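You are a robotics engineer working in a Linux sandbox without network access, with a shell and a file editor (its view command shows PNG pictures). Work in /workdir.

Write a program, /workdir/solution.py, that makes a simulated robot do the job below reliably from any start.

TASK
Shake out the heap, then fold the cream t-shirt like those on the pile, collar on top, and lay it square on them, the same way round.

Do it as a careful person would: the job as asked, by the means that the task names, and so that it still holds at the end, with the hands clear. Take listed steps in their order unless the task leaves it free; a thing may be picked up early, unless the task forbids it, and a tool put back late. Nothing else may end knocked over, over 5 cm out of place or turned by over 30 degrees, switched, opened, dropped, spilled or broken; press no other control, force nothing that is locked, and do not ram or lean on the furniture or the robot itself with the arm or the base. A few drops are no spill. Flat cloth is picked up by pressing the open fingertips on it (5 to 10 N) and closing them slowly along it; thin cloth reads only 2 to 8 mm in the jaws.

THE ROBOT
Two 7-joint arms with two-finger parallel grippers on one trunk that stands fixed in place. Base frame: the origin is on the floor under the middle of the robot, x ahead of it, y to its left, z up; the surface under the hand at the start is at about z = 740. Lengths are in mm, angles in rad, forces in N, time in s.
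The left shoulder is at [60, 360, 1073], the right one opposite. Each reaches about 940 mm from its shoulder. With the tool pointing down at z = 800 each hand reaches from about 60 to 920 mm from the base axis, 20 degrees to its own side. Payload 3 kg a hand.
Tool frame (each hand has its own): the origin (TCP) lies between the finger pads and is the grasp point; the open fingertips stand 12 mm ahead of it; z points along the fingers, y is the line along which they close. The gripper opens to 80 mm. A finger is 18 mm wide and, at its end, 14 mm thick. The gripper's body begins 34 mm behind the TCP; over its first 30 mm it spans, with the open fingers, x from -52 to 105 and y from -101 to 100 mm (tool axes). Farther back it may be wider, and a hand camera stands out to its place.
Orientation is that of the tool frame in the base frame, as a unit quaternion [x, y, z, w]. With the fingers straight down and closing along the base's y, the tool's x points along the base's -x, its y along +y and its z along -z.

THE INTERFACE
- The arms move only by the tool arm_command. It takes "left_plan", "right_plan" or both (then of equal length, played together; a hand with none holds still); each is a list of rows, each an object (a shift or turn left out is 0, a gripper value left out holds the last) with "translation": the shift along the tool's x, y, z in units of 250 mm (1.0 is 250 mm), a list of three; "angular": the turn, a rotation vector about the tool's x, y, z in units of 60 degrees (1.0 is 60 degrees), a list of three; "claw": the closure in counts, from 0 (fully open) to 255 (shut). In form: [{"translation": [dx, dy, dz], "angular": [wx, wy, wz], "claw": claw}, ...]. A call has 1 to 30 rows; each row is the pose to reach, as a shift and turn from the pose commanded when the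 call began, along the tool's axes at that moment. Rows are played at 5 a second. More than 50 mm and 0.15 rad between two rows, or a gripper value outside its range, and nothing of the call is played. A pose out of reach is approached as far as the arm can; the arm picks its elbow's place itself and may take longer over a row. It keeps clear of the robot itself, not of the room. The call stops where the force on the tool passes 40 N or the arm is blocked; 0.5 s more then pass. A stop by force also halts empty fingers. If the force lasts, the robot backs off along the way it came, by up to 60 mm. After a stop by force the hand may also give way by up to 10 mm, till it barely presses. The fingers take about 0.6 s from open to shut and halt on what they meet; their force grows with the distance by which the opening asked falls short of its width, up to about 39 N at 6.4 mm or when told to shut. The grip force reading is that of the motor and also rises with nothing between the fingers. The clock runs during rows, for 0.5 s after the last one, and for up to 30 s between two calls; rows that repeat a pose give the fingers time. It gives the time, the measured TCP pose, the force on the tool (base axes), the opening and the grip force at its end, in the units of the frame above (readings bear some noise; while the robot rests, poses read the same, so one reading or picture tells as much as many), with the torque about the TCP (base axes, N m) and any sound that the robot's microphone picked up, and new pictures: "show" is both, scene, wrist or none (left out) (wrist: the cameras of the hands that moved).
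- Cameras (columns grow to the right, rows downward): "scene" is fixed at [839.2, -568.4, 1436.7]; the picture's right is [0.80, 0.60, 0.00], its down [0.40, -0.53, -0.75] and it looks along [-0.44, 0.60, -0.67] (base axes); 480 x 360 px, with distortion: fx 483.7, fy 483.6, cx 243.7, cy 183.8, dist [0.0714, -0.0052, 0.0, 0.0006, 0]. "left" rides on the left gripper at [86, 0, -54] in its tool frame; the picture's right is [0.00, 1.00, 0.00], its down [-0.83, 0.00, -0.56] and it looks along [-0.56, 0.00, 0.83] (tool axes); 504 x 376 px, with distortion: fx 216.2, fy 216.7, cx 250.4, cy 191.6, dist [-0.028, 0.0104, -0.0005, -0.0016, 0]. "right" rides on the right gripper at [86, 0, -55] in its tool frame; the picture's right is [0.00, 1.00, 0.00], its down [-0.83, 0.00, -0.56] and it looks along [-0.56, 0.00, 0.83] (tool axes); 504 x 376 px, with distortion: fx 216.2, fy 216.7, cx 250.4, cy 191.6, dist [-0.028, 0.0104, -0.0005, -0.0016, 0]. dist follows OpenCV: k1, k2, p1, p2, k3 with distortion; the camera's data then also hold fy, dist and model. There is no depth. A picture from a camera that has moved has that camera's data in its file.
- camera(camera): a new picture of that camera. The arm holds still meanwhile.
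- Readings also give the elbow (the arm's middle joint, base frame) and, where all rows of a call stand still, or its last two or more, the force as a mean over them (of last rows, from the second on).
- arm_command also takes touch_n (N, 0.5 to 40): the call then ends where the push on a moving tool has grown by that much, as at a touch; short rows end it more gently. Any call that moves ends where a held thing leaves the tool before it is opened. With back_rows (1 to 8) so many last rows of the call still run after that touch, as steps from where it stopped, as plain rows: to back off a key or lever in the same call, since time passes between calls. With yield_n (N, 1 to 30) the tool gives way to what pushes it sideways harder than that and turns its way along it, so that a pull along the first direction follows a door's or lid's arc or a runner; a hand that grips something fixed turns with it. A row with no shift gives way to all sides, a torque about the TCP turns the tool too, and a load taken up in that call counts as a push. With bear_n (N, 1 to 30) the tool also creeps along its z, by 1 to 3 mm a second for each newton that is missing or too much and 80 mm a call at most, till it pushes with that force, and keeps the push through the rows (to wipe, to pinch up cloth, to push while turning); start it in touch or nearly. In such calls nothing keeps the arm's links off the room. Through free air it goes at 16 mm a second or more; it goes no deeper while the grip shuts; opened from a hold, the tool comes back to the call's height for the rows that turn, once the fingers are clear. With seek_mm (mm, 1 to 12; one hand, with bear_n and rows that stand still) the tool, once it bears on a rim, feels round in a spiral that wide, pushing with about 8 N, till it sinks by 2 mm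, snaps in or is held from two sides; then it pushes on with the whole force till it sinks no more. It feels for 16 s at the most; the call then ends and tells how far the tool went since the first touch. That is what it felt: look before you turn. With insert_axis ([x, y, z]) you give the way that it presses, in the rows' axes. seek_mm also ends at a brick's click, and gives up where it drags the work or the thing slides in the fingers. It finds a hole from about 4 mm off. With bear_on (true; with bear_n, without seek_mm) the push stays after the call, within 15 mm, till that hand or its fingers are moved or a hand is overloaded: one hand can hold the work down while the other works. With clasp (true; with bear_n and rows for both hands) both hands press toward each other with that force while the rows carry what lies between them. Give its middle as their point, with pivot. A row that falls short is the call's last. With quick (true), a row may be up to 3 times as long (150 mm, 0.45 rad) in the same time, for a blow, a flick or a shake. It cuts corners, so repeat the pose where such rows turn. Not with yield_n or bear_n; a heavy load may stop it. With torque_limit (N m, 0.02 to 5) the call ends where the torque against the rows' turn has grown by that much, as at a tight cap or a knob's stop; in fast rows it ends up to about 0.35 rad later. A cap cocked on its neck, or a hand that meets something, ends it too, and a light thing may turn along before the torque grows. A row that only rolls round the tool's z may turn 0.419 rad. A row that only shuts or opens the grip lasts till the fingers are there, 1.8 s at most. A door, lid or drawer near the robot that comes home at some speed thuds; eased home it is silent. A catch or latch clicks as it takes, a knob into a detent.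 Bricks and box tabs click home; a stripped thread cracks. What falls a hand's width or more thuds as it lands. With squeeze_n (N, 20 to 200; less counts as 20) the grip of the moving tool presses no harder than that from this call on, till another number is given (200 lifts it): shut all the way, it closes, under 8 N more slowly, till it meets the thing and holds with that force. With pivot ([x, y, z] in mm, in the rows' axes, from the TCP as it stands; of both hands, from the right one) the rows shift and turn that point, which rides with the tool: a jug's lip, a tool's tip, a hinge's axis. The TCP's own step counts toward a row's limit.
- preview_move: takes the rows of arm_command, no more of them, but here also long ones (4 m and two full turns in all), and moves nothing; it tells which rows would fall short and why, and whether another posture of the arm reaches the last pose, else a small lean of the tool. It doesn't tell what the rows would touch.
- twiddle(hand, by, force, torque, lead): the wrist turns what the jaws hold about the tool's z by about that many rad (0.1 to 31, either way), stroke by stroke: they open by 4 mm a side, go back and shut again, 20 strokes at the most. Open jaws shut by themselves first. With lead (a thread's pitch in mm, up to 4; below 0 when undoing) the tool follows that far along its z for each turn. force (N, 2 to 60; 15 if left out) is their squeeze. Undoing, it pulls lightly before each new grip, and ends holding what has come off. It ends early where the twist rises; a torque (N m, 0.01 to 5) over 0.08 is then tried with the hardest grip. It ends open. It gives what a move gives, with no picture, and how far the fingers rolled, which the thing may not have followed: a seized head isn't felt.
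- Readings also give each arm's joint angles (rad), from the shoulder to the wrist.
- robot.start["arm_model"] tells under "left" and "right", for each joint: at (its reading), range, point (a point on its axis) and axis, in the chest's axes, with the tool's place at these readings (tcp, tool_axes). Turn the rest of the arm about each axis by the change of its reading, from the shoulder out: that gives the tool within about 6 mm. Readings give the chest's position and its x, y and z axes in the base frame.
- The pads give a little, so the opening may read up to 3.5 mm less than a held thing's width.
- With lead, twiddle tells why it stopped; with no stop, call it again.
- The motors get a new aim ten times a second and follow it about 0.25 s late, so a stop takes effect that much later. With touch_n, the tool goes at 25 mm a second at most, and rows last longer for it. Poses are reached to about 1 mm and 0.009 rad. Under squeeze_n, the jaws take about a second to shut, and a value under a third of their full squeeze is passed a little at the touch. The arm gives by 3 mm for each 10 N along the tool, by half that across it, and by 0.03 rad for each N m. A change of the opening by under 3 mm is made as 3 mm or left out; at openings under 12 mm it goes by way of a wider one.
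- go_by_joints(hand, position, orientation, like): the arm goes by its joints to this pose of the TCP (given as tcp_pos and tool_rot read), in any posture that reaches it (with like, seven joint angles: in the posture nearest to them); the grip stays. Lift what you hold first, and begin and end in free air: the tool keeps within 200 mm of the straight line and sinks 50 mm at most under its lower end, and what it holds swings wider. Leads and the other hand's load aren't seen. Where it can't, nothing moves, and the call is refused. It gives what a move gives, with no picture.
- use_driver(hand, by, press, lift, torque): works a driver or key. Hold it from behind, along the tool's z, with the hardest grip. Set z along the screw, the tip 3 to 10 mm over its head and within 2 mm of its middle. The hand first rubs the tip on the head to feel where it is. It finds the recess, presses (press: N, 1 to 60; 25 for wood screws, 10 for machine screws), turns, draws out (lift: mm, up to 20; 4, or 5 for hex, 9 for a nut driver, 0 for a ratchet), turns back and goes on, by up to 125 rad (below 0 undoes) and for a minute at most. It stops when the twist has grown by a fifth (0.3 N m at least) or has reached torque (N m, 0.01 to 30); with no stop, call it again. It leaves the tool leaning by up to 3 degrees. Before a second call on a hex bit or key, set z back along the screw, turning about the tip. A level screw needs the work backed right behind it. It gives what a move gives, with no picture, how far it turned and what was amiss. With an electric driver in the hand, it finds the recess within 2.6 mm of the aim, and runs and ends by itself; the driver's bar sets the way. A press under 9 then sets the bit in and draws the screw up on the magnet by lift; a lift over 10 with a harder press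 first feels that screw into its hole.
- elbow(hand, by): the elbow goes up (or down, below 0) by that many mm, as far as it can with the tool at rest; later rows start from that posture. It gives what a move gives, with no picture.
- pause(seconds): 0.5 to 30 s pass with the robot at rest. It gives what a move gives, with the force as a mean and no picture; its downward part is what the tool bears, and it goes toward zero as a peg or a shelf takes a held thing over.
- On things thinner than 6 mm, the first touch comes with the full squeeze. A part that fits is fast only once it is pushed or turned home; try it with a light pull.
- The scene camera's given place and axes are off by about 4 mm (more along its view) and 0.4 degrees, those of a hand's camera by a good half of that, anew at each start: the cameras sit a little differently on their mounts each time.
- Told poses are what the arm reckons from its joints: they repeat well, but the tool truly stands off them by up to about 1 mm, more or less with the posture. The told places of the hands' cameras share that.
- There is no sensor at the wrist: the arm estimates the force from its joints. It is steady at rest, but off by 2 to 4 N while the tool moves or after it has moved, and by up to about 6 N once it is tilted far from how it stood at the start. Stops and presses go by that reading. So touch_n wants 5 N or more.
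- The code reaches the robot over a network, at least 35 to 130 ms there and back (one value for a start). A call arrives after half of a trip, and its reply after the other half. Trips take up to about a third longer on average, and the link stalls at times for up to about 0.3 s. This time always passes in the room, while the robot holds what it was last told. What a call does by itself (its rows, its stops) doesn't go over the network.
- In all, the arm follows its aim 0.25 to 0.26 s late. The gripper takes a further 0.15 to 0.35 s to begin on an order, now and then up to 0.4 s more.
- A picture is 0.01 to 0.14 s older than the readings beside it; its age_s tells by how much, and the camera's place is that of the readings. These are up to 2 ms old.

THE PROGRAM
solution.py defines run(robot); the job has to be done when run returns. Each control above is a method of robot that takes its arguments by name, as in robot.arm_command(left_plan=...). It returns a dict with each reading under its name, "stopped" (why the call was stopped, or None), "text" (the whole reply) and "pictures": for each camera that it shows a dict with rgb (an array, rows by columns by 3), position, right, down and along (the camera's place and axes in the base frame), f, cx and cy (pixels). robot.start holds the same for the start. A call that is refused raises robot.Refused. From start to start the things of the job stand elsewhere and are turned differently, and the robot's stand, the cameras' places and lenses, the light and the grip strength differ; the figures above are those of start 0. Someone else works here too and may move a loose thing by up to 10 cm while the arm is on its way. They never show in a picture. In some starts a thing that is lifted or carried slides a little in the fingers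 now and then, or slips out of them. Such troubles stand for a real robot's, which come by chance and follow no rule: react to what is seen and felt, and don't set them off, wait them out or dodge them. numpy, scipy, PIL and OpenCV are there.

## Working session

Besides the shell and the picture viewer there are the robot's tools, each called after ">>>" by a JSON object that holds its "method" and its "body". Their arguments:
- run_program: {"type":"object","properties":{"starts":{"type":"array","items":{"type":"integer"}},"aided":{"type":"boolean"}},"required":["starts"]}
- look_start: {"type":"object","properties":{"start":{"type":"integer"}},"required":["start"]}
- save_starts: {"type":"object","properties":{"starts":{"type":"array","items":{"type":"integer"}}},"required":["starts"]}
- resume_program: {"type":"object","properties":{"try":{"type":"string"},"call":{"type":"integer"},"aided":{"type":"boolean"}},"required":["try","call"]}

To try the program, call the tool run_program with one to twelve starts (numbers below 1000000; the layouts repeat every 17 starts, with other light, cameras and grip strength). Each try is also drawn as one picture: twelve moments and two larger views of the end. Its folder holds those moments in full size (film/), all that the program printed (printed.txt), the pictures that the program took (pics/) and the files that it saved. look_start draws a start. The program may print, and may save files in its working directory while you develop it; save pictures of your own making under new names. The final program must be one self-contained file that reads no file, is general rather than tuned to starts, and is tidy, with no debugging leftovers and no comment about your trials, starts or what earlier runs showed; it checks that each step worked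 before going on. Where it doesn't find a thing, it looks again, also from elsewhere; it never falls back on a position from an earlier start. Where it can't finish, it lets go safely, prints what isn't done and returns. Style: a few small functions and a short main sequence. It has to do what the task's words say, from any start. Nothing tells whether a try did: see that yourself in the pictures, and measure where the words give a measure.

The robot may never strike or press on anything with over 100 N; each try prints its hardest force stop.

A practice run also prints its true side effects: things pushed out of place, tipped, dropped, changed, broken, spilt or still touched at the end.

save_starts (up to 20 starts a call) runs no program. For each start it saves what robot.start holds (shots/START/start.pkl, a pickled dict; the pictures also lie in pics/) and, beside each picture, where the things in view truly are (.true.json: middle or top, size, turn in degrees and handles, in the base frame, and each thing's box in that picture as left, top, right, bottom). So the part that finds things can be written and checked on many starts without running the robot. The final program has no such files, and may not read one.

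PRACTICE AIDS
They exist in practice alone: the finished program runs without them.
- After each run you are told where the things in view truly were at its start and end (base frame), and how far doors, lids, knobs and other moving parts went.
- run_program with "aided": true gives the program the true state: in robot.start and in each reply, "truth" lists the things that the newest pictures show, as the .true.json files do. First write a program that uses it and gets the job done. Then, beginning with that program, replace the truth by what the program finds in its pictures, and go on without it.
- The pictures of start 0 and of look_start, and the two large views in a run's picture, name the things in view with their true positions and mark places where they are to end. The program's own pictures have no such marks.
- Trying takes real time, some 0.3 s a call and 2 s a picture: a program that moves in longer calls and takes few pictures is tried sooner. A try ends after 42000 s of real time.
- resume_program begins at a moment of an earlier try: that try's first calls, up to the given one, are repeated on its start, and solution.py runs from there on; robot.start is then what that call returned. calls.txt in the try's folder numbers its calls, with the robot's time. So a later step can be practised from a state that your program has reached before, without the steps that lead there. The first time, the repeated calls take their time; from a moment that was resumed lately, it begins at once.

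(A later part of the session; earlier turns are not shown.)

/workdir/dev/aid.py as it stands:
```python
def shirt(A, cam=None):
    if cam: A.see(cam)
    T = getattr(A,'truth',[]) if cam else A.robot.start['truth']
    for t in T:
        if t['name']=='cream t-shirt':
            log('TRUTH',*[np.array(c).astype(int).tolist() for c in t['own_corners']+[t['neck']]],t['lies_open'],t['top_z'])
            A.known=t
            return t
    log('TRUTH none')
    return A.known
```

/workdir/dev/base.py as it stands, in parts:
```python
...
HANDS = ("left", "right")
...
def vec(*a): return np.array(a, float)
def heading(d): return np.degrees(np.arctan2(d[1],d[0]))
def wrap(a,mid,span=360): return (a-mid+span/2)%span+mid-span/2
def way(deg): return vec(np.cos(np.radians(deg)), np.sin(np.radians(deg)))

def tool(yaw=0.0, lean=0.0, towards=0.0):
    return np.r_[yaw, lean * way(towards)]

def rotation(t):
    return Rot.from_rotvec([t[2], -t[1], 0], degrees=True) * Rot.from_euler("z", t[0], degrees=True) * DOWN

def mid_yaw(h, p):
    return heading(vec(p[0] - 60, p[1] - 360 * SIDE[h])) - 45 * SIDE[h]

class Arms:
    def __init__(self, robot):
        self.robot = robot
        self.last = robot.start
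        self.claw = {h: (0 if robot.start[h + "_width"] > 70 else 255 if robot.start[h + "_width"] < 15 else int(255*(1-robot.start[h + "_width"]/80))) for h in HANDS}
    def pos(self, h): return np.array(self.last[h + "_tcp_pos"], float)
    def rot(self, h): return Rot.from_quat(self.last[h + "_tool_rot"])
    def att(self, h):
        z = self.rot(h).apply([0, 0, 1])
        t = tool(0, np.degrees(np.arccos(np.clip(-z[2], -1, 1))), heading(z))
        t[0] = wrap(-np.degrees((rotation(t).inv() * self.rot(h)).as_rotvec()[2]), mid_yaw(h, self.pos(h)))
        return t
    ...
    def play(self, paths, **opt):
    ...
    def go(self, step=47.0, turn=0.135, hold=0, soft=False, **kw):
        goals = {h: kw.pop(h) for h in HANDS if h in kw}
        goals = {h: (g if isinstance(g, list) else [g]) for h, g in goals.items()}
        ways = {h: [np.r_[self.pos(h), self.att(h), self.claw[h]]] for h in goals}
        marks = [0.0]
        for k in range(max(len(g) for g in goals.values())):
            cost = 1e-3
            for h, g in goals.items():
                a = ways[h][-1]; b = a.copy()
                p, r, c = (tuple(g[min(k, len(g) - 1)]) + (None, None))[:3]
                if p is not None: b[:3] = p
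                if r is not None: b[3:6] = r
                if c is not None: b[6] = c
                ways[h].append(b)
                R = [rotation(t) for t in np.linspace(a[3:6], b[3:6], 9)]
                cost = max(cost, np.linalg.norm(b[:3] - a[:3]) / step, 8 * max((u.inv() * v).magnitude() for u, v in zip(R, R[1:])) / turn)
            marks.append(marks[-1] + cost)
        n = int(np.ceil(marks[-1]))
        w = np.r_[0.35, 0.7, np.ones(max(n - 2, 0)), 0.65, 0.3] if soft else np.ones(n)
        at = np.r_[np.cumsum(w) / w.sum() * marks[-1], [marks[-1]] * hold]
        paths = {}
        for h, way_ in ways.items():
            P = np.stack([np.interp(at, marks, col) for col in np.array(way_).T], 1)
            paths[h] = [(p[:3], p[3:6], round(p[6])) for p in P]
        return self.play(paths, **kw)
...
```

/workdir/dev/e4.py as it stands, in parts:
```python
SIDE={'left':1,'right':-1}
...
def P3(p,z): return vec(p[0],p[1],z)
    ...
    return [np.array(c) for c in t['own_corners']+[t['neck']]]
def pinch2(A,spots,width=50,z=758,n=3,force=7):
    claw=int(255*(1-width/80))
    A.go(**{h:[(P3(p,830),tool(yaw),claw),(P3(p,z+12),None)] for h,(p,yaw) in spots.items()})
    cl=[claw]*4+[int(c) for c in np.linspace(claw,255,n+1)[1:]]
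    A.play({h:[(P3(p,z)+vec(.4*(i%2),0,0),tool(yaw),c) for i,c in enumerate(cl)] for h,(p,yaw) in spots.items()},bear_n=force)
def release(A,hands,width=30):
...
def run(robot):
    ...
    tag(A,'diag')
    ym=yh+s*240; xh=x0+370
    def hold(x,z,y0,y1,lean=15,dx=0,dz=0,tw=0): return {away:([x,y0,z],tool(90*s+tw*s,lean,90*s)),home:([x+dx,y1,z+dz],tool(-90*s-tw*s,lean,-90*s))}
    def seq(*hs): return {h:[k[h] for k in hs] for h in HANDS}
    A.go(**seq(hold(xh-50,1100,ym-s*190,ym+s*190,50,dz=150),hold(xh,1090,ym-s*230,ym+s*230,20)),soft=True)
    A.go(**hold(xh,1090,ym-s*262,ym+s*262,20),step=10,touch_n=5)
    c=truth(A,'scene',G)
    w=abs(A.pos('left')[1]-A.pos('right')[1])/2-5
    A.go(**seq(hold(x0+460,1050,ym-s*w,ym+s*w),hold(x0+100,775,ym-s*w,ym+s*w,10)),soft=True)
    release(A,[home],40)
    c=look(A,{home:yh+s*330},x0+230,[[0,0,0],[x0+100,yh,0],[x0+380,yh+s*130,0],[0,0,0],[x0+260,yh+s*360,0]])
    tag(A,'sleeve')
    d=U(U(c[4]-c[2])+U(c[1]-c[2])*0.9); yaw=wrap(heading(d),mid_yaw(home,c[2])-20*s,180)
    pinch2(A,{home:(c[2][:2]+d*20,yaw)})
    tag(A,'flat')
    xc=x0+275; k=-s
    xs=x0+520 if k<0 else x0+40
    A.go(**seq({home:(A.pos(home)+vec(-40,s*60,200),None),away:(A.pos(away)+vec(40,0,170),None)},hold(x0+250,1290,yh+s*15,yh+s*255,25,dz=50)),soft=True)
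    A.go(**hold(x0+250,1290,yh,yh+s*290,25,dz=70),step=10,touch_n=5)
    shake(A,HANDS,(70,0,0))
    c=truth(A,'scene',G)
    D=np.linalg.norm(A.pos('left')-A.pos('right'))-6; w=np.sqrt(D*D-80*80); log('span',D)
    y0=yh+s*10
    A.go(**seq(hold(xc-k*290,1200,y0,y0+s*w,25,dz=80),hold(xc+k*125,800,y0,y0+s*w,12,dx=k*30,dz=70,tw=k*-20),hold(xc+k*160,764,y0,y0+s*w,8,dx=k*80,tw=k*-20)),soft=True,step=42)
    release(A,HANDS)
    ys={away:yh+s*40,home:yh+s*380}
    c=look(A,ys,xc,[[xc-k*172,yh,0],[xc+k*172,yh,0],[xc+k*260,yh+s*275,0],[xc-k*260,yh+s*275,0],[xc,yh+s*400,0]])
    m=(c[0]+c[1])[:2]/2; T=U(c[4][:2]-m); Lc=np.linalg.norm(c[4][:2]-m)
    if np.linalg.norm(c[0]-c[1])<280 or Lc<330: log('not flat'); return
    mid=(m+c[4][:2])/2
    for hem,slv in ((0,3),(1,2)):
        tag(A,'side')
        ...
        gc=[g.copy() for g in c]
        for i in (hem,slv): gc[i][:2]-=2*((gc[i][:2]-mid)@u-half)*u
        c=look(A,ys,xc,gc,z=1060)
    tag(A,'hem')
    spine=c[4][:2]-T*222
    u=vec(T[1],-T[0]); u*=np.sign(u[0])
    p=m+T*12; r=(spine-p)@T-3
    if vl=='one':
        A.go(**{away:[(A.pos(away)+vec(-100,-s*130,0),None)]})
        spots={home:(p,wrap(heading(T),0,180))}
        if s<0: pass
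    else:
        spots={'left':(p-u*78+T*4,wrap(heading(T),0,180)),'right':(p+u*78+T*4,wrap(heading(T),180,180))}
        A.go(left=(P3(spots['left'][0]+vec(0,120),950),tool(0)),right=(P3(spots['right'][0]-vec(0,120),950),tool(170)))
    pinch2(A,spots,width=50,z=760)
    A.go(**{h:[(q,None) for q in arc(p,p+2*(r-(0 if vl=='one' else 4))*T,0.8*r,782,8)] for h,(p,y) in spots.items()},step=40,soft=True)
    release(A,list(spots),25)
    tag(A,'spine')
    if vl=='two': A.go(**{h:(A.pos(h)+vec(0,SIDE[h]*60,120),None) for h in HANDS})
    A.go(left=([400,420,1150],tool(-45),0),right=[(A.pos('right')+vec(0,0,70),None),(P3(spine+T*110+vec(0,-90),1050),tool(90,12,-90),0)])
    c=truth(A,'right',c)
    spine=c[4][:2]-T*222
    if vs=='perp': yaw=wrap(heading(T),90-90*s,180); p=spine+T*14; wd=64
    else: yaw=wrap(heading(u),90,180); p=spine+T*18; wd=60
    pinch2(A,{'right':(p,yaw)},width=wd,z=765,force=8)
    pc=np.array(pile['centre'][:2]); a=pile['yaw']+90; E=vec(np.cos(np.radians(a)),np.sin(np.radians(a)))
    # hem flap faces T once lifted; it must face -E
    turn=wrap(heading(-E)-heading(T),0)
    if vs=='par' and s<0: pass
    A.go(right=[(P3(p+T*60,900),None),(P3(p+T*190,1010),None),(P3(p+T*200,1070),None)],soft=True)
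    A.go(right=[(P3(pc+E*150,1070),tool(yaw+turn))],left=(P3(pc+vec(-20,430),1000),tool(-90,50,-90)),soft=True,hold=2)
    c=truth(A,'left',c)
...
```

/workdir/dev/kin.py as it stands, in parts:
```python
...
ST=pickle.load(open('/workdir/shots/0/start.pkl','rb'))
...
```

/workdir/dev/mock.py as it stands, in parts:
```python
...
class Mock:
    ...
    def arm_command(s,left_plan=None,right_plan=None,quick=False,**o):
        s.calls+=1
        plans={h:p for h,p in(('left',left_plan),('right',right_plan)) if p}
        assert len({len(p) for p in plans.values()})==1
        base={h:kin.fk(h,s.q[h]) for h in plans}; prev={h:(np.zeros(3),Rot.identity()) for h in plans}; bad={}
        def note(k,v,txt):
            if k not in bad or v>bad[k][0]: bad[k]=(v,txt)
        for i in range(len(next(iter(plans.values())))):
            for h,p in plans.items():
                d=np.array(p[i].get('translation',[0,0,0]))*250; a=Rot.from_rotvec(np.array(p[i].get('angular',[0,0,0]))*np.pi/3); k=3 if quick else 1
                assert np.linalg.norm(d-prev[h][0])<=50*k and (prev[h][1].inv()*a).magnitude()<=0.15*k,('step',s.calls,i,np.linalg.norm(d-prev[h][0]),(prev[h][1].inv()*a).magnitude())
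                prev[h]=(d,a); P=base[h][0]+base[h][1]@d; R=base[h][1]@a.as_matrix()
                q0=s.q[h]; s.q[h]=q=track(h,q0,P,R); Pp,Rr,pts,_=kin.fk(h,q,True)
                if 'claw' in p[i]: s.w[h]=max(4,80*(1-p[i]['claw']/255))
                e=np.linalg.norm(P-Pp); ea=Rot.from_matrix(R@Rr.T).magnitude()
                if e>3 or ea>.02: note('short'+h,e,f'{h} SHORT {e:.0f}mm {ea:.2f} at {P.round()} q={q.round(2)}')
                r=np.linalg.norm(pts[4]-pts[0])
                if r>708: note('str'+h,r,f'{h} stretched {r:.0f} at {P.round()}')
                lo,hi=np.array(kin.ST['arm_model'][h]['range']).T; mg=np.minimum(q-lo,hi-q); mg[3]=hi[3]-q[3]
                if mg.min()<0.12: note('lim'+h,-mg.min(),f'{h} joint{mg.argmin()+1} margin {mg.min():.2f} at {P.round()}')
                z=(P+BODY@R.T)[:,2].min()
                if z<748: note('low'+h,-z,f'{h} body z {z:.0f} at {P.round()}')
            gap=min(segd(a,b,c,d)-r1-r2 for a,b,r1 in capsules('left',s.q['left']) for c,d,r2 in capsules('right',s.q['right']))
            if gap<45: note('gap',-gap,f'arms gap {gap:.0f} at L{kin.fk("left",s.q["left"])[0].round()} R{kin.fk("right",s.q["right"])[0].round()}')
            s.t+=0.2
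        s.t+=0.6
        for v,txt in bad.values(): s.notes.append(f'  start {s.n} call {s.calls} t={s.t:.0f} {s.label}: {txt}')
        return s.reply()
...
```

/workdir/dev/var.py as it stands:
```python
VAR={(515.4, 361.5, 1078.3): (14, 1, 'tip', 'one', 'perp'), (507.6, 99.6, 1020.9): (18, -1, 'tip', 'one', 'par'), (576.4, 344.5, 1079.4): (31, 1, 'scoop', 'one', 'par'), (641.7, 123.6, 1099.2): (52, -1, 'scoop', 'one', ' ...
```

```bash
cd /workdir; python3 - <<'E'
s=open('dev/base.py').read()
s=s.replace('''class Arms:''','''def within_reach(h, p, t):
    d = p - vec(60, 360 * SIDE[h], 1073)
    t = np.array(t, float)
    for _ in range(70):
        z = rotation(t).apply([0, 0, 1])
        wrist = np.hypot(d @ z - 210, np.linalg.norm(np.cross(d, z)) - 88)
        if 255 <= wrist <= 690:
            break
        t[1:] += way(heading(d)) * (1 if wrist > 690 else -1)
    return t

class Arms:''')
s=s.replace('''                if c is not None: b[6] = c
''','''                if c is not None: b[6] = c
                if p is not None: b[3:6] = within_reach(h, b[:3], b[3:6])
''')
open('dev/base.py','w').write(s)
s=open('dev/e4.py').read()
s=s.replace('''    A.play({h:[(P3(p,z)+vec(.4*(i%2),0,0),tool(yaw),c) for''','''    A.play({h:[(P3(p,z)+vec(.4*(i%2),0,0),A.att(h),c) for''')
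s=s.replace('''        A.go(**{away:[(A.pos(away)+vec(-100,-s*130,0),None)]})
        spots={home:(p,wrap(heading(T),0,180))}
        if s<0: pass
''','''        A.go(**{away:[(vec(400,-s*380,1100),None)]})
        spots={home:(p,wrap(heading(u),mid_yaw(home,p),180))}
''')
s=s.replace("wrap(heading(T),0,180)),'right':(p+u*78+T*4,wrap(heading(T),180,180))}","wrap(heading(u),0,180)),'right':(p+u*78+T*4,wrap(heading(u),180,180))}")
s=s.replace("hold(x0+100,775,ym-s*w,ym+s*w,10)","hold(x0+130,775,ym-s*w,ym+s*w,10)")
s=s.replace("hold(x0+460,1050,","hold(x0+490,1050,")
s=s.replace("xc=x0+275;","xc=x0+285;")
s=s.replace("hold(xc-k*290,1200,y0,y0+s*w,25,dz=80)","hold(xc-k*270,1180,y0,y0+s*w,20,dz=80)")
open('dev/e4.py','w').write(s)
E
cat dev/base.py dev/aid.py dev/var.py dev/e4.py > solution.py; python3 dev/mock.py solution.py 14 18 48 86 2>&1 | cut -c1-200
```

```text
start 14: 120s 44 calls
  start 14 call 38 t=101 spine: right joint7 margin 0.00 at [520.  42. 823.]
  start 14 call 39 t=103 spine: right joint7 margin 0.11 at [520.  42. 765.]
  start 14 call 40 t=106 spine: right joint7 margin 0.00 at [520. 184. 969.]
  start 14 call 41 t=112 spine: right SHORT 321mm 0.48 at [ 651. -170. 1070.] q=[ 0.47  1.73 -2.86  1.46 -0.01  3.12  2.08]
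  start 14 call 41 t=112 spine: right joint7 margin 0.00 at [ 522.  236. 1070.]
  start 14 call 42 t=116 spine: right SHORT 351mm 0.76 at [ 442. -349.  819.] q=[ 0.16  1.73 -2.38  1.06 -2.86  3.12 -0.87]
  start 14 call 42 t=116 spine: right joint2 margin 0.00 at [ 705. -215. 1133.]
  start 14 call 42 t=116 spine: right stretched 713 at [ 483. -340.  858.]
  start 14 call 43 t=117 spine: right joint2 margin 0.00 at [ 633. -352. 1101.]
  start 14 call 44 t=120 spine: right joint2 margin 0.00 at [ 622. -357. 1166.]
  start 14 call 44 t=120 spine: right SHORT 192mm 0.74 at [ 544. -397. 1060.] q=[ 0.1   1.73 -2.86  1.52 -2.86  3.12 -1.71]
start 18: 114s 44 calls
start 48: 114s 45 calls
  start 48 call 33 t=78 hem: arms gap -54 at L[ 442. -134.  818.] R[ 598. -134.  818.]
  start 48 call 34 t=80 hem: arms gap -54 at L[ 442. -134.  760.] R[ 598. -134.  760.]
  start 48 call 35 t=84 hem: arms gap -52 at L[ 442. -131.  773.] R[ 598. -131.  773.]
  start 48 call 36 t=84 hem: arms gap -7 at L[442. 184. 782.] R[598. 184. 782.]
  start 48 call 37 t=86 spine: arms gap 17 at L[442. 204. 822.] R[598. 164. 822.]
  start 48 call 39 t=96 spine: right joint7 margin 0.10 at [520.  42. 823.]
  start 48 call 41 t=100 spine: right joint7 margin 0.00 at [520. 184. 969.]
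  start 48 call 42 t=107 spine: right SHORT 321mm 0.48 at [ 651. -170. 1070.] q=[ 0.47  1.73 -2.86  1.46 -0.01  3.12  2.08]
  start 48 call 42 t=107 spine: right joint7 margin 0.00 at [ 522.  236. 1070.]
  start 48 call 43 t=111 spine: right SHORT 351mm 0.76 at [ 442. -349.  819.] q=[ 0.16  1.73 -2.38  1.06 -2.86  3.12 -0.87]
  start 48 call 43 t=111 spine: right joint2 margin 0.00 at [ 705. -215. 1133.]
  start 48 call 43 t=111 spine: right stretched 713 at [ 483. -340.  858.]
  start 48 call 44 t=112 spine: right joint2 margin 0.00 at [ 633. -352. 1101.]
  start 48 call 45 t=114 spine: right joint2 margin 0.00 at [ 622. -357. 1166.]
  start 48 call 45 t=114 spine: right SHORT 192mm 0.74 at [ 544. -397. 1060.] q=[ 0.1   1.73 -2.86  1.52 -2.86  3.12 -1.71]
start 86: 112s 45 calls
  start 86 call 33 t=76 hem: arms gap -4 at L[442. 154. 772.] R[598. 154. 772.]
  start 86 call 34 t=78 hem: arms gap -5 at L[442. 154. 760.] R[598. 154. 760.]
  start 86 call 35 t=82 hem: arms gap -53 at L[ 442. -164.  782.] R[ 598. -164.  782.]
  start 86 call 36 t=83 hem: arms gap -53 at L[ 442. -164.  782.] R[ 598. -164.  782.]
  start 86 call 37 t=84 spine: arms gap -26 at L[ 442. -144.  822.] R[ 598. -184.  822.]
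```

```bash
cd /workdir; python3 - <<'E'
s=open('dev/e4.py').read()
s=s.replace("if vs=='perp': yaw=wrap(heading(T),90-90*s,180); p=spine+T*14; wd=64","if vs=='perp': yaw=wrap(heading(u),90-90*s,180); p=spine+T*14; wd=64")
s=s.replace("else: yaw=wrap(heading(u),90,180); p=spine+T*18; wd=60","else: yaw=wrap(heading(T),90,180); p=spine+T*18; wd=60")
s=s.replace("def pinch2(A,spots,width=50,z=758,n=3,force=7):","def pinch2(A,spots,width=50,z=758,n=3,force=7,lean={}):")
s=s.replace("[(P3(p,830),tool(yaw),claw),(P3(p,z+12),None)]","[(P3(p,830),tool(yaw,*lean.get(h,(0,0))),claw),(P3(p,z+12),None)]")
s=s.replace("    pinch2(A,spots,width=50,z=760)\n","    pinch2(A,spots,width=50,z=760,lean={} if vl=='one' else {'left':(18,0),'right':(22,180)})\n")
s=s.replace("950),tool(0)),right=(P3(spots['right'][0]-vec(0,120),950),tool(170)))","950),tool(0,18,0)),right=(P3(spots['right'][0]-vec(0,120),950),tool(170,22,180)))")
s=s.replace("A.go(**{h:(A.pos(h)+vec(0,SIDE[h]*60,120),None) for h in HANDS})","A.go(**{h:[(A.pos(h)+vec(-SIDE[h]*10,0,50),None),(A.pos(h)+vec(-SIDE[h]*30,SIDE[h]*90,140),None)] for h in HANDS})")
open('dev/e4.py','w').write(s)
E
cat dev/base.py dev/aid.py dev/var.py dev/e4.py > solution.py; python3 dev/mock.py solution.py 14 18 48 86 31 52 16 65 50 82 84 99 2>&1 | cut -c1-200
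```

```text
start 14: 114s 44 calls
start 18: 110s 44 calls
start 48: 109s 45 calls
  start 48 call 33 t=78 hem: arms gap 36 at L[ 442. -134.  818.] R[ 598. -134.  818.]
  start 48 call 35 t=84 hem: arms gap 38 at L[442. -82. 858.] R[598. -82. 858.]
  start 48 call 35 t=84 hem: left joint7 margin 0.00 at [442. 181. 793.]
  start 48 call 36 t=85 hem: left joint7 margin 0.01 at [442. 184. 782.]
start 86: 109s 45 calls
  start 86 call 33 t=77 hem: left joint7 margin 0.00 at [442. 154. 772.]
  start 86 call 34 t=79 hem: left joint7 margin 0.00 at [442. 154. 760.]
  start 86 call 35 t=82 hem: left joint7 margin 0.09 at [442. 151. 773.]
  start 86 call 35 t=82 hem: arms gap 30 at L[ 442. -135.  847.] R[ 598. -135.  847.]
  start 86 call 36 t=83 hem: arms gap 36 at L[ 442. -164.  782.] R[ 598. -164.  782.]
  start 86 call 37 t=84 spine: arms gap 38 at L[ 433. -164.  826.] R[ 607. -164.  826.]
start 31: 112s 44 calls
start 52: 108s 44 calls
start 16: 112s 45 calls
  start 16 call 33 t=81 hem: left joint7 margin 0.01 at [442. 154. 772.]
  start 16 call 34 t=83 hem: left joint7 margin 0.00 at [442. 154. 760.]
  start 16 call 35 t=86 hem: left joint7 margin 0.09 at [442. 151. 773.]
  start 16 call 35 t=86 hem: arms gap 32 at L[ 442. -135.  847.] R[ 598. -135.  847.]
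  start 16 call 36 t=87 hem: arms gap 38 at L[ 442. -164.  782.] R[ 598. -164.  782.]
  start 16 call 37 t=88 spine: arms gap 41 at L[ 433. -164.  826.] R[ 607. -164.  826.]
start 65: 113s 45 calls
  start 65 call 33 t=83 hem: arms gap 39 at L[ 442. -134.  818.] R[ 598. -134.  818.]
  start 65 call 35 t=88 hem: arms gap 41 at L[442. -82. 858.] R[598. -82. 858.]
  start 65 call 35 t=88 hem: left joint7 margin 0.00 at [442. 184. 782.]
  start 65 call 36 t=89 hem: left joint7 margin 0.01 at [442. 184. 782.]
start 50: 111s 45 calls
  start 50 call 33 t=79 hem: left joint7 margin 0.04 at [442. 154. 772.]
  start 50 call 34 t=81 hem: left joint7 margin 0.00 at [442. 154. 760.]
  start 50 call 35 t=84 hem: left joint7 margin 0.09 at [442. 151. 773.]
  start 50 call 35 t=84 hem: arms gap 32 at L[ 442. -135.  847.] R[ 598. -135.  847.]
  start 50 call 36 t=85 hem: arms gap 38 at L[ 442. -164.  782.] R[ 598. -164.  782.]
  start 50 call 37 t=86 spine: arms gap 41 at L[ 433. -164.  826.] R[ 607. -164.  826.]
start 82: 111s 45 calls
  start 82 call 35 t=86 hem: left joint7 margin 0.00 at [442. 184. 782.]
  start 82 call 36 t=87 hem: left joint7 margin 0.01 at [442. 184. 782.]
start 84: 105s 44 calls
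start 99: 110s 44 calls
```

```bash
cd /workdir; sed -i "s/margin {mg.min():.2f} at {P.round()}')/margin {mg.min():.2f} at {P.round()} q={q.round(2)}')/" dev/mock.py; python3 dev/mock.py solution.py 48 2>&1 | cut -c1-200; python3 -c "
import sys; sys.path.insert(0,'dev'); import kin
print(kin.ST['arm_model']['left']['range'])"; tail -22 /tmp/mock/log.txt | cut -c1-150
```

```text
start 48: 109s 45 calls
  start 48 call 33 t=78 hem: arms gap 36 at L[ 442. -134.  818.] R[ 598. -134.  818.]
  start 48 call 35 t=84 hem: arms gap 38 at L[442. -82. 858.] R[598. -82. 858.]
  start 48 call 35 t=84 hem: left joint7 margin 0.00 at [442. 181. 793.] q=[ 0.57  0.34 -0.29  2.51 -1.77 -0.    2.08]
  start 48 call 36 t=85 hem: left joint7 margin 0.01 at [442. 184. 782.] q=[ 0.12  0.36  0.14  2.51 -1.83  0.13  2.06]
[[-2.86234, 2.86234], [-1.72788, 1.72788], [-2.86234, 2.86234], [0.10472, 3.03687], [-2.86234, 2.86234], [-0.57596, 3.12414], [-3.64774, 2.07694]]
== side
[65.4 r0] l [272, 120, 770] w44.23529411764706 g20 f[0, 0, 0] r [356, -128, 770] w44.23529411764706 g20 f[0, 0, 0]  
[67.4 r0] r [356, -128, 758] w4 g20 f[0, 0, 0] l [272, 120, 758] w4 g20 f[0, 0, 0]  
[70.8 r0] l [564, 120, 768] w4 g20 f[0, 0, 0] r [480, -128, 768] w4 g20 f[0, 0, 0]  
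[71.6 r0] l [564, 120, 768] w25.098039215686274 g20 f[0, 0, 0] r [480, -128, 768] w25.098039215686274 g20 f[0, 0, 0]  
[73.6 r0] l [520, 230, 1060] w80.0 g20 f[0, 0, 0] r [520, -110, 1060] w80.0 g20 f[0, 0, 0]  
== hem
[76.8 r0] l [442, -14, 950] w80.0 g20 f[0, 0, 0] r [598, -254, 950] w80.0 g20 f[0, 0, 0]  
[78.4 r0] l [442, -134, 772] w50.19607843137255 g20 f[0, 0, 0] r [598, -134, 772] w50.19607843137255 g20 f[0, 0, 0]  
[80.4 r0] l [442, -134, 760] w4 g20 f[0, 0, 0] r [598, -134, 760] w4 g20 f[0, 0, 0]  
[83.8 r0] l [442, 184, 782] w4 g20 f[0, 0, 0] r [598, 184, 782] w4 g20 f[0, 0, 0]  
[84.6 r0] l [442, 184, 782] w25.098039215686274 g20 f[0, 0, 0] r [598, 184, 782] w25.098039215686274 g20 f[0, 0, 0]  
== spine
[86.0 r0] l [412, 274, 922] w25.098039215686274 g20 f[0, 0, 0] r [628, 94, 922] w25.098039215686274 g20 f[0, 0, 0]  
[90.4 r0] l [400, 420, 1150] w80.0 g20 f[0, 0, 0] r [520, 48, 1050] w80.0 g20 f[0, 0, 0]  
[93.6 r0] r [520, 42, 777] w64.31372549019608 g20 f[0, 0, 0]  
[95.6 r0] r [520, 42, 765] w4 g20 f[0, 0, 0]  
[98.4 r0] r [520, 242, 1070] w4 g20 f[0, 0, 0]  
[102.6 r0] l [524, 103, 1000] w80.0 g20 f[0, 0, 0] r [691, -296, 1070] w4 g20 f[0, 0, 0]  
[105.8 r0] r [434, -350, 812] w4 g20 f[0, 0, 0]  
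[106.6 r0] r [434, -350, 812] w45.17647058823529 g20 f[0, 0, 0]  
[108.6 r0] r [544, -397, 1060] w80.0 g20 f[0, 0, 0]  
```

```bash
cd /workdir; python3 - <<'E'
s=open('dev/e4.py').read()
s=s.replace("{'left':(18,0),'right':(22,180)}","{'left':(8,0),'right':(33,180)}")
s=s.replace("tool(0,18,0))","tool(0,8,0))").replace("tool(170,22,180)","tool(0,33,180)").replace("wrap(heading(u),180,180))}","wrap(heading(u),0,180))}")
open('dev/e4.py','w').write(s)
E
cat dev/base.py dev/aid.py dev/var.py dev/e4.py > solution.py; python3 dev/mock.py solution.py 48 86 16 65 50 82  2>&1 | cut -c1-200
```

```text
start 48: 109s 45 calls
  start 48 call 33 t=78 hem: arms gap 3 at L[ 442. -134.  818.] R[ 598. -134.  818.]
  start 48 call 34 t=80 hem: arms gap 14 at L[ 442. -134.  760.] R[ 598. -134.  760.]
  start 48 call 35 t=84 hem: arms gap 11 at L[ 442. -106.  830.] R[ 598. -106.  830.]
  start 48 call 36 t=85 hem: arms gap 30 at L[442. 184. 782.] R[598. 184. 782.]
start 86: 109s 45 calls
  start 86 call 33 t=77 hem: arms gap 34 at L[442. 154. 772.] R[598. 154. 772.]
  start 86 call 34 t=79 hem: arms gap 34 at L[442. 154. 760.] R[598. 154. 760.]
  start 86 call 35 t=82 hem: arms gap 6 at L[ 442. -155.  816.] R[ 598. -155.  816.]
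  start 86 call 36 t=83 hem: arms gap 10 at L[ 442. -164.  782.] R[ 598. -164.  782.]
  start 86 call 37 t=84 spine: arms gap 13 at L[ 433. -164.  826.] R[ 607. -164.  826.]
start 16: 112s 45 calls
  start 16 call 33 t=81 hem: arms gap 34 at L[442. 154. 772.] R[598. 154. 772.]
  start 16 call 34 t=83 hem: arms gap 34 at L[442. 154. 760.] R[598. 154. 760.]
  start 16 call 35 t=86 hem: arms gap 9 at L[ 442. -155.  816.] R[ 598. -155.  816.]
  start 16 call 36 t=87 hem: arms gap 12 at L[ 442. -164.  782.] R[ 598. -164.  782.]
  start 16 call 37 t=88 spine: arms gap 15 at L[ 433. -164.  826.] R[ 607. -164.  826.]
start 65: 113s 45 calls
  start 65 call 33 t=83 hem: arms gap 6 at L[ 442. -134.  818.] R[ 598. -134.  818.]
  start 65 call 34 t=85 hem: arms gap 17 at L[ 442. -134.  760.] R[ 598. -134.  760.]
  start 65 call 35 t=88 hem: arms gap 13 at L[ 442. -106.  830.] R[ 598. -106.  830.]
  start 65 call 36 t=89 hem: arms gap 30 at L[442. 184. 782.] R[598. 184. 782.]
start 50: 111s 45 calls
  start 50 call 33 t=79 hem: arms gap 34 at L[442. 154. 772.] R[598. 154. 772.]
  start 50 call 34 t=81 hem: arms gap 34 at L[442. 154. 760.] R[598. 154. 760.]
  start 50 call 35 t=84 hem: arms gap 9 at L[ 442. -155.  816.] R[ 598. -155.  816.]
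  start 50 call 36 t=85 hem: arms gap 12 at L[ 442. -164.  782.] R[ 598. -164.  782.]
  start 50 call 37 t=86 spine: arms gap 15 at L[ 433. -164.  826.] R[ 607. -164.  826.]
start 82: 111s 45 calls
  start 82 call 33 t=81 hem: arms gap 13 at L[ 442. -134.  818.] R[ 598. -134.  818.]
  start 82 call 34 t=83 hem: arms gap 23 at L[ 442. -134.  760.] R[ 598. -134.  760.]
  start 82 call 35 t=86 hem: arms gap 18 at L[ 442. -106.  830.] R[ 598. -106.  830.]
  start 82 call 36 t=87 hem: arms gap 30 at L[442. 184. 782.] R[598. 184. 782.]
```

```bash
cd /workdir; python3 - <<'E'
s=open('dev/e4.py').read()
s=s.replace("{'left':(8,0),'right':(33,180)}","{'left':(13,0),'right':(22,180)}")
s=s.replace("tool(0,8,0))","tool(0,13,0))").replace("tool(0,33,180)","tool(170,22,180)").replace("'right':(p+u*78+T*4,wrap(heading(u),0,180))}","'right':(p+u*78+T*4,wrap(heading(u),180,180))}")
open('dev/e4.py','w').write(s)
E
cat dev/base.py dev/aid.py dev/var.py dev/e4.py > solution.py; python3 dev/mock.py solution.py 48 86  2>&1 | cut -c1-200
```

```text
start 48: 109s 45 calls
  start 48 call 33 t=78 hem: arms gap 20 at L[ 442. -134.  818.] R[ 598. -134.  818.]
  start 48 call 34 t=80 hem: arms gap 29 at L[ 442. -134.  760.] R[ 598. -134.  760.]
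  start 48 call 35 t=84 hem: arms gap 24 at L[ 442. -106.  830.] R[ 598. -106.  830.]
start 86: 109s 45 calls
  start 86 call 35 t=82 hem: arms gap 13 at L[ 442. -135.  847.] R[ 598. -135.  847.]
  start 86 call 36 t=83 hem: arms gap 18 at L[ 442. -164.  782.] R[ 598. -164.  782.]
  start 86 call 37 t=84 spine: arms gap 20 at L[ 433. -164.  826.] R[ 607. -164.  826.]
```

>>> {"method": "run_program", "body": {"starts": [14,18,31,52,48,86,16,65,50,82,84,99], "aided": true}}

```text
start 14: the program ran to its end; ended at 70 s after 31 calls; force stops 0; side effects: none; picture: runs/008_start14/film.png
truly, at the start (base frame, mm): cream t-shirt middle [547.0, 103.0, 773.0], its own corners (two of the hem, then the upper outer ends) [[536.0, 53.0, 775.0], [520.0, 71.0, 741.0], [541.0, 143.0, 741.0], [607.0, -1.0, 751.0]], the middle of its top edge [608.0, 117.0, 742.0], 17% lying open; small green olive panel middle [424.0, 557.0, 800.0], turned -90.0 degrees; small blue lily panel middle [494.0, 585.0, 800.0], turned -90.0 degrees; folded cream t-shirt middle [544.0, -327.0, 771.0], turned -78.0 degrees; small red jug panel middle [564.0, 613.0, 800.0], turned -90.0 degrees; folded cream t-shirt middle [555.0, -315.0, 750.0], turned -81.0 degrees
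truly, at the end (base frame, mm): cream t-shirt middle [484.0, 43.0, 749.0], its own corners (two of the hem, then the upper outer ends) [[558.0, -134.0, 751.0], [266.0, -99.0, 752.0], [264.0, 120.0, 757.0], [747.0, 120.0, 741.0]], the middle of its top edge [528.0, 106.0, 746.0], 58% lying open; folded cream t-shirt middle [544.0, -327.0, 771.0], turned -78.0 degrees; folded cream t-shirt middle [555.0, -315.0, 750.0], turned -81.0 degrees

start 18: the program ran to its end; ended at 62 s after 31 calls; force stops 1, the hardest at 63 N; side effects: none; picture: runs/008_start18/film.png
truly, at the start (base frame, mm): cream t-shirt middle [592.0, -62.0, 773.0], its own corners (two of the hem, then the upper outer ends) [[581.0, -112.0, 775.0], [565.0, -93.0, 741.0], [587.0, -22.0, 741.0], [651.0, -167.0, 751.0]], the middle of its top edge [654.0, -49.0, 742.0], 18% lying open; folded cream t-shirt middle [477.0, -438.0, 771.0], turned -108.0 degrees; small green olive panel middle [424.0, 357.0, 800.0], turned -90.0 degrees; folded cream t-shirt middle [487.0, -437.0, 750.0], turned -111.0 degrees; small blue lily panel middle [494.0, 385.0, 800.0], turned -90.0 degrees; small red jug panel middle [564.0, 413.0, 800.0], turned -90.0 degrees
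truly, at the end (base frame, mm): cream t-shirt middle [541.0, -45.0, 748.0], its own corners (two of the hem, then the upper outer ends) [[427.0, 198.0, 742.0], [669.0, 172.0, 756.0], [785.0, -102.0, 745.0], [279.0, -172.0, 741.0]], the middle of its top edge [545.0, -154.0, 742.0], 73% lying open; small green olive panel middle [424.0, 357.0, 800.0], turned -90.0 degrees; small blue lily panel middle [494.0, 385.0, 800.0], turned -90.0 degrees; folded cream t-shirt middle [485.0, -440.0, 771.0], turned -110.0 degrees; small red jug panel middle [564.0, 413.0, 800.0], turned -90.0 degrees; folded cream t-shirt middle [490.0, -437.0, 750.0], turned -112.0 degrees

start 31: the program ran to its end; ended at 60 s after 31 calls; force stops 0; side effects: none; picture: runs/008_start31/film.png
truly, at the start (base frame, mm): cream t-shirt middle [547.0, 103.0, 773.0], its own corners (two of the hem, then the upper outer ends) [[536.0, 53.0, 775.0], [520.0, 71.0, 741.0], [541.0, 143.0, 741.0], [607.0, -1.0, 751.0]], the middle of its top edge [608.0, 117.0, 742.0], 17% lying open; folded cream t-shirt middle [544.0, -327.0, 771.0], turned -78.0 degrees; folded cream t-shirt middle [555.0, -315.0, 750.0], turned -81.0 degrees; small blue lily panel middle [494.0, 585.0, 800.0], turned -90.0 degrees; small green olive panel middle [424.0, 557.0, 800.0], turned -90.0 degrees; small red jug panel middle [564.0, 613.0, 800.0], turned -90.0 degrees
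truly, at the end (base frame, mm): cream t-shirt middle [485.0, 55.0, 748.0], its own corners (two of the hem, then the upper outer ends) [[537.0, -93.0, 742.0], [283.0, -91.0, 750.0], [255.0, 130.0, 759.0], [742.0, 133.0, 741.0]], the middle of its top edge [524.0, 130.0, 746.0], 59% lying open; folded cream t-shirt middle [544.0, -327.0, 771.0], turned -78.0 degrees; folded cream t-shirt middle [555.0, -315.0, 750.0], turned -81.0 degrees

start 52: the program ran to its end; ended at 58 s after 31 calls; force stops 1, the hardest at 43 N; side effects: none; picture: runs/008_start52/film.png
truly, at the start (base frame, mm): cream t-shirt middle [592.0, -62.0, 773.0], its own corners (two of the hem, then the upper outer ends) [[581.0, -112.0, 775.0], [565.0, -93.0, 741.0], [587.0, -22.0, 741.0], [651.0, -167.0, 751.0]], the middle of its top edge [654.0, -49.0, 742.0], 18% lying open; folded cream t-shirt middle [477.0, -438.0, 771.0], turned -108.0 degrees; folded cream t-shirt middle [487.0, -437.0, 750.0], turned -111.0 degrees; small red jug panel middle [564.0, 413.0, 800.0], turned -90.0 degrees; small blue lily panel middle [494.0, 385.0, 800.0], turned -90.0 degrees; small green olive panel middle [424.0, 357.0, 800.0], turned -90.0 degrees
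truly, at the end (base frame, mm): cream t-shirt middle [539.0, -45.0, 748.0], its own corners (two of the hem, then the upper outer ends) [[414.0, 194.0, 742.0], [664.0, 177.0, 747.0], [774.0, -96.0, 747.0], [280.0, -172.0, 742.0]], the middle of its top edge [547.0, -163.0, 742.0], 75% lying open; small green olive panel middle [424.0, 357.0, 800.0], turned -90.0 degrees; small blue lily panel middle [494.0, 385.0, 800.0], turned -90.0 degrees; folded cream t-shirt middle [482.0, -440.0, 771.0], turned -110.0 degrees; small red jug panel middle [564.0, 413.0, 800.0], turned -90.0 degrees; folded cream t-shirt middle [491.0, -438.0, 750.0], turned -112.0 degrees

start 48: the program ran to its end; ended at 65 s after 31 calls; force stops 0; side effects: none; picture: runs/008_start48/film.png
truly, at the start (base frame, mm): cream t-shirt middle [547.0, 103.0, 773.0], its own corners (two of the hem, then the upper outer ends) [[536.0, 53.0, 775.0], [520.0, 71.0, 741.0], [541.0, 143.0, 741.0], [607.0, -1.0, 751.0]], the middle of its top edge [608.0, 117.0, 742.0], 17% lying open; small blue lily panel middle [494.0, 585.0, 800.0], turned -90.0 degrees; folded cream t-shirt middle [544.0, -327.0, 771.0], turned -78.0 degrees; small green olive panel middle [424.0, 557.0, 800.0], turned -90.0 degrees; small red jug panel middle [564.0, 613.0, 800.0], turned -90.0 degrees; folded cream t-shirt middle [555.0, -315.0, 750.0], turned -81.0 degrees
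truly, at the end (base frame, mm): cream t-shirt middle [484.0, 46.0, 748.0], its own corners (two of the hem, then the upper outer ends) [[566.0, -46.0, 741.0], [269.0, -107.0, 746.0], [251.0, 137.0, 756.0], [714.0, 130.0, 741.0]], the middle of its top edge [522.0, 110.0, 746.0], 58% lying open; folded cream t-shirt middle [544.0, -327.0, 771.0], turned -78.0 degrees; folded cream t-shirt middle [555.0, -315.0, 750.0], turned -81.0 degrees

start 86: the program ran to its end; ended at 150 s after 66 calls; force stops 1, the hardest at 59 N; side effects: none; picture: runs/008_start86/film.png
truly, at the start (base frame, mm): cream t-shirt middle [592.0, -62.0, 773.0], its own corners (two of the hem, then the upper outer ends) [[581.0, -112.0, 775.0], [565.0, -93.0, 741.0], [587.0, -21.0, 741.0], [651.0, -166.0, 751.0]], the middle of its top edge [654.0, -49.0, 742.0], 18% lying open; folded cream t-shirt middle [478.0, -438.0, 771.0], turned -108.0 degrees; folded cream t-shirt middle [487.0, -437.0, 750.0], turned -111.0 degrees; small green olive panel middle [424.0, 357.0, 800.0], turned -90.0 degrees; small blue lily panel middle [494.0, 385.0, 800.0], turned -90.0 degrees; small red jug panel middle [564.0, 413.0, 800.0], turned -90.0 degrees
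truly, at the end (base frame, mm): cream t-shirt middle [474.0, -444.0, 801.0], its own corners (two of the hem, then the upper outer ends) [[514.0, -337.0, 782.0], [478.0, -472.0, 783.0], [625.0, -520.0, 754.0], [521.0, -523.0, 785.0]], the middle of its top edge [615.0, -430.0, 795.0], 24% lying open; folded cream t-shirt middle [483.0, -440.0, 771.0], turned -110.0 degrees; folded cream t-shirt middle [491.0, -438.0, 750.0], turned -112.0 degrees; small blue lily panel middle [494.0, 385.0, 800.0], turned -90.0 degrees

start 16: the program ran to its end; ended at 60 s after 31 calls; force stops 0; side effects: none; picture: runs/008_start16/film.png
truly, at the start (base frame, mm): cream t-shirt middle [524.0, -61.0, 773.0], its own corners (two of the hem, then the upper outer ends) [[492.0, -102.0, 775.0], [486.0, -77.0, 741.0], [537.0, -23.0, 741.0], [531.0, -181.0, 751.0]], the middle of its top edge [586.0, -77.0, 742.0], 18% lying open; folded cream t-shirt middle [498.0, -436.0, 771.0], turned -104.0 degrees; folded cream t-shirt middle [508.0, -438.0, 750.0], turned -107.0 degrees; small blue lily panel middle [494.0, 385.0, 800.0], turned -90.0 degrees; small red jug panel middle [564.0, 413.0, 800.0], turned -90.0 degrees; small green olive panel middle [424.0, 357.0, 800.0], turned -90.0 degrees
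truly, at the end (base frame, mm): cream t-shirt middle [536.0, -35.0, 747.0], its own corners (two of the hem, then the upper outer ends) [[426.0, 194.0, 742.0], [686.0, 196.0, 743.0], [781.0, -105.0, 751.0], [275.0, -163.0, 746.0]], the middle of its top edge [533.0, -121.0, 742.0], 75% lying open; small green olive panel middle [424.0, 357.0, 800.0], turned -90.0 degrees; small blue lily panel middle [494.0, 385.0, 800.0], turned -90.0 degrees; folded cream t-shirt middle [498.0, -436.0, 771.0], turned -104.0 degrees; small red jug panel middle [564.0, 413.0, 800.0], turned -90.0 degrees; folded cream t-shirt middle [508.0, -438.0, 750.0], turned -107.0 degrees

start 65: the program ran to its end; ended at 62 s after 31 calls; force stops 0; side effects: none; picture: runs/008_start65/film.png
truly, at the start (base frame, mm): cream t-shirt middle [547.0, 103.0, 773.0], its own corners (two of the hem, then the upper outer ends) [[536.0, 53.0, 775.0], [520.0, 71.0, 741.0], [541.0, 143.0, 741.0], [607.0, -1.0, 751.0]], the middle of its top edge [608.0, 117.0, 742.0], 17% lying open; small green olive panel middle [424.0, 557.0, 800.0], turned -90.0 degrees; small blue lily panel middle [494.0, 585.0, 800.0], turned -90.0 degrees; small red jug panel middle [564.0, 613.0, 800.0], turned -90.0 degrees; folded cream t-shirt middle [544.0, -327.0, 771.0], turned -78.0 degrees; folded cream t-shirt middle [555.0, -315.0, 750.0], turned -81.0 degrees
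truly, at the end (base frame, mm): cream t-shirt middle [489.0, 49.0, 748.0], its own corners (two of the hem, then the upper outer ends) [[560.0, -50.0, 742.0], [274.0, -94.0, 752.0], [261.0, 128.0, 755.0], [716.0, 121.0, 741.0]], the middle of its top edge [527.0, 105.0, 746.0], 57% lying open; folded cream t-shirt middle [544.0, -327.0, 771.0], turned -78.0 degrees; folded cream t-shirt middle [555.0, -315.0, 750.0], turned -81.0 degrees

start 50: the program ran to its end; ended at 62 s after 31 calls; force stops 0; side effects: none; picture: runs/008_start50/film.png
truly, at the start (base frame, mm): cream t-shirt middle [524.0, -61.0, 773.0], its own corners (two of the hem, then the upper outer ends) [[492.0, -101.0, 775.0], [486.0, -77.0, 741.0], [537.0, -23.0, 741.0], [531.0, -181.0, 751.0]], the middle of its top edge [586.0, -77.0, 742.0], 18% lying open; folded cream t-shirt middle [498.0, -436.0, 771.0], turned -104.0 degrees; folded cream t-shirt middle [508.0, -437.0, 750.0], turned -107.0 degrees; small red jug panel middle [564.0, 413.0, 800.0], turned -90.0 degrees; small blue lily panel middle [494.0, 385.0, 800.0], turned -90.0 degrees
truly, at the end (base frame, mm): cream t-shirt middle [539.0, -43.0, 748.0], its own corners (two of the hem, then the upper outer ends) [[427.0, 193.0, 742.0], [685.0, 193.0, 742.0], [769.0, -96.0, 747.0], [276.0, -168.0, 746.0]], the middle of its top edge [538.0, -165.0, 742.0], 75% lying open; small green olive panel middle [424.0, 357.0, 800.0], turned -90.0 degrees; small blue lily panel middle [494.0, 385.0, 800.0], turned -90.0 degrees; folded cream t-shirt middle [498.0, -436.0, 771.0], turned -104.0 degrees; small red jug panel middle [564.0, 413.0, 800.0], turned -90.0 degrees; folded cream t-shirt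 middle [508.0, -437.0, 750.0], turned -107.0 degrees

start 82: the program ran to its end; ended at 63 s after 31 calls; force stops 0; side effects: none; picture: runs/008_start82/film.png
truly, at the start (base frame, mm): cream t-shirt middle [547.0, 103.0, 773.0], its own corners (two of the hem, then the upper outer ends) [[536.0, 53.0, 775.0], [520.0, 71.0, 741.0], [541.0, 143.0, 741.0], [607.0, -1.0, 751.0]], the middle of its top edge [608.0, 117.0, 742.0], 17% lying open; folded cream t-shirt middle [544.0, -327.0, 771.0], turned -78.0 degrees; folded cream t-shirt middle [555.0, -315.0, 750.0], turned -81.0 degrees; small green olive panel middle [424.0, 557.0, 800.0], turned -90.0 degrees; small blue lily panel middle [494.0, 585.0, 800.0], turned -90.0 degrees; brass finial nut middle [334.0, 560.0, 754.0], turned 90.0 degrees; small red jug panel middle [564.0, 613.0, 800.0], turned -90.0 degrees; brass finial nut middle [334.0, 625.0, 754.0], turned 90.0 degrees
truly, at the end (base frame, mm): cream t-shirt middle [485.0, 52.0, 748.0], its own corners (two of the hem, then the upper outer ends) [[554.0, -61.0, 741.0], [269.0, -90.0, 751.0], [259.0, 125.0, 756.0], [722.0, 126.0, 741.0]], the middle of its top edge [527.0, 123.0, 746.0], 60% lying open; folded cream t-shirt middle [544.0, -327.0, 771.0], turned -78.0 degrees; folded cream t-shirt middle [555.0, -315.0, 750.0], turned -81.0 degrees

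start 84: the program ran to its end; ended at 61 s after 31 calls; force stops 0; side effects: none; picture: runs/008_start84/film.png
truly, at the start (base frame, mm): cream t-shirt middle [524.0, -61.0, 773.0], its own corners (two of the hem, then the upper outer ends) [[492.0, -102.0, 775.0], [486.0, -77.0, 741.0], [537.0, -23.0, 741.0], [531.0, -181.0, 751.0]], the middle of its top edge [586.0, -77.0, 742.0], 18% lying open; folded cream t-shirt middle [498.0, -436.0, 771.0], turned -104.0 degrees; small red jug panel middle [564.0, 413.0, 800.0], turned -90.0 degrees; folded cream t-shirt middle [508.0, -438.0, 750.0], turned -107.0 degrees
truly, at the end (base frame, mm): cream t-shirt middle [536.0, -36.0, 748.0], its own corners (two of the hem, then the upper outer ends) [[473.0, 178.0, 742.0], [682.0, 200.0, 742.0], [779.0, -112.0, 747.0], [264.0, -161.0, 747.0]], the middle of its top edge [525.0, -126.0, 742.0], 72% lying open; small green olive panel middle [424.0, 357.0, 800.0], turned -90.0 degrees; small blue lily panel middle [494.0, 385.0, 800.0], turned -90.0 degrees; folded cream t-shirt middle [498.0, -436.0, 771.0], turned -104.0 degrees; small red jug panel middle [564.0, 413.0, 800.0], turned -90.0 degrees; folded cream t-shirt middle [508.0, -438.0, 750.0], turned -107.0 degrees

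start 99: the program ran to its end; ended at 145 s after 65 calls; force stops 1, the hardest at 57 N; side effects: none; picture: runs/008_start99/film.png
truly, at the start (base frame, mm): cream t-shirt middle [547.0, 103.0, 773.0], its own corners (two of the hem, then the upper outer ends) [[536.0, 53.0, 775.0], [520.0, 71.0, 741.0], [541.0, 143.0, 741.0], [607.0, -1.0, 751.0]], the middle of its top edge [608.0, 117.0, 742.0], 17% lying open; small green olive panel middle [424.0, 557.0, 800.0], turned -90.0 degrees; small blue lily panel middle [494.0, 585.0, 800.0], turned -90.0 degrees; small red jug panel middle [564.0, 613.0, 800.0], turned -90.0 degrees; folded cream t-shirt middle [544.0, -327.0, 771.0], turned -78.0 degrees; folded cream t-shirt middle [555.0, -315.0, 750.0], turned -81.0 degrees
truly, at the end (base frame, mm): cream t-shirt middle [556.0, -333.0, 801.0], its own corners (two of the hem, then the upper outer ends) [[489.0, -370.0, 861.0], [569.0, -383.0, 794.0], [691.0, -374.0, 753.0], [702.0, -238.0, 746.0]], the middle of its top edge [637.0, -281.0, 789.0], 26% lying open; folded cream t-shirt middle [544.0, -327.0, 771.0], turned -78.0 degrees; folded cream t-shirt middle [555.0, -315.0, 750.0], turned -81.0 degrees
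```

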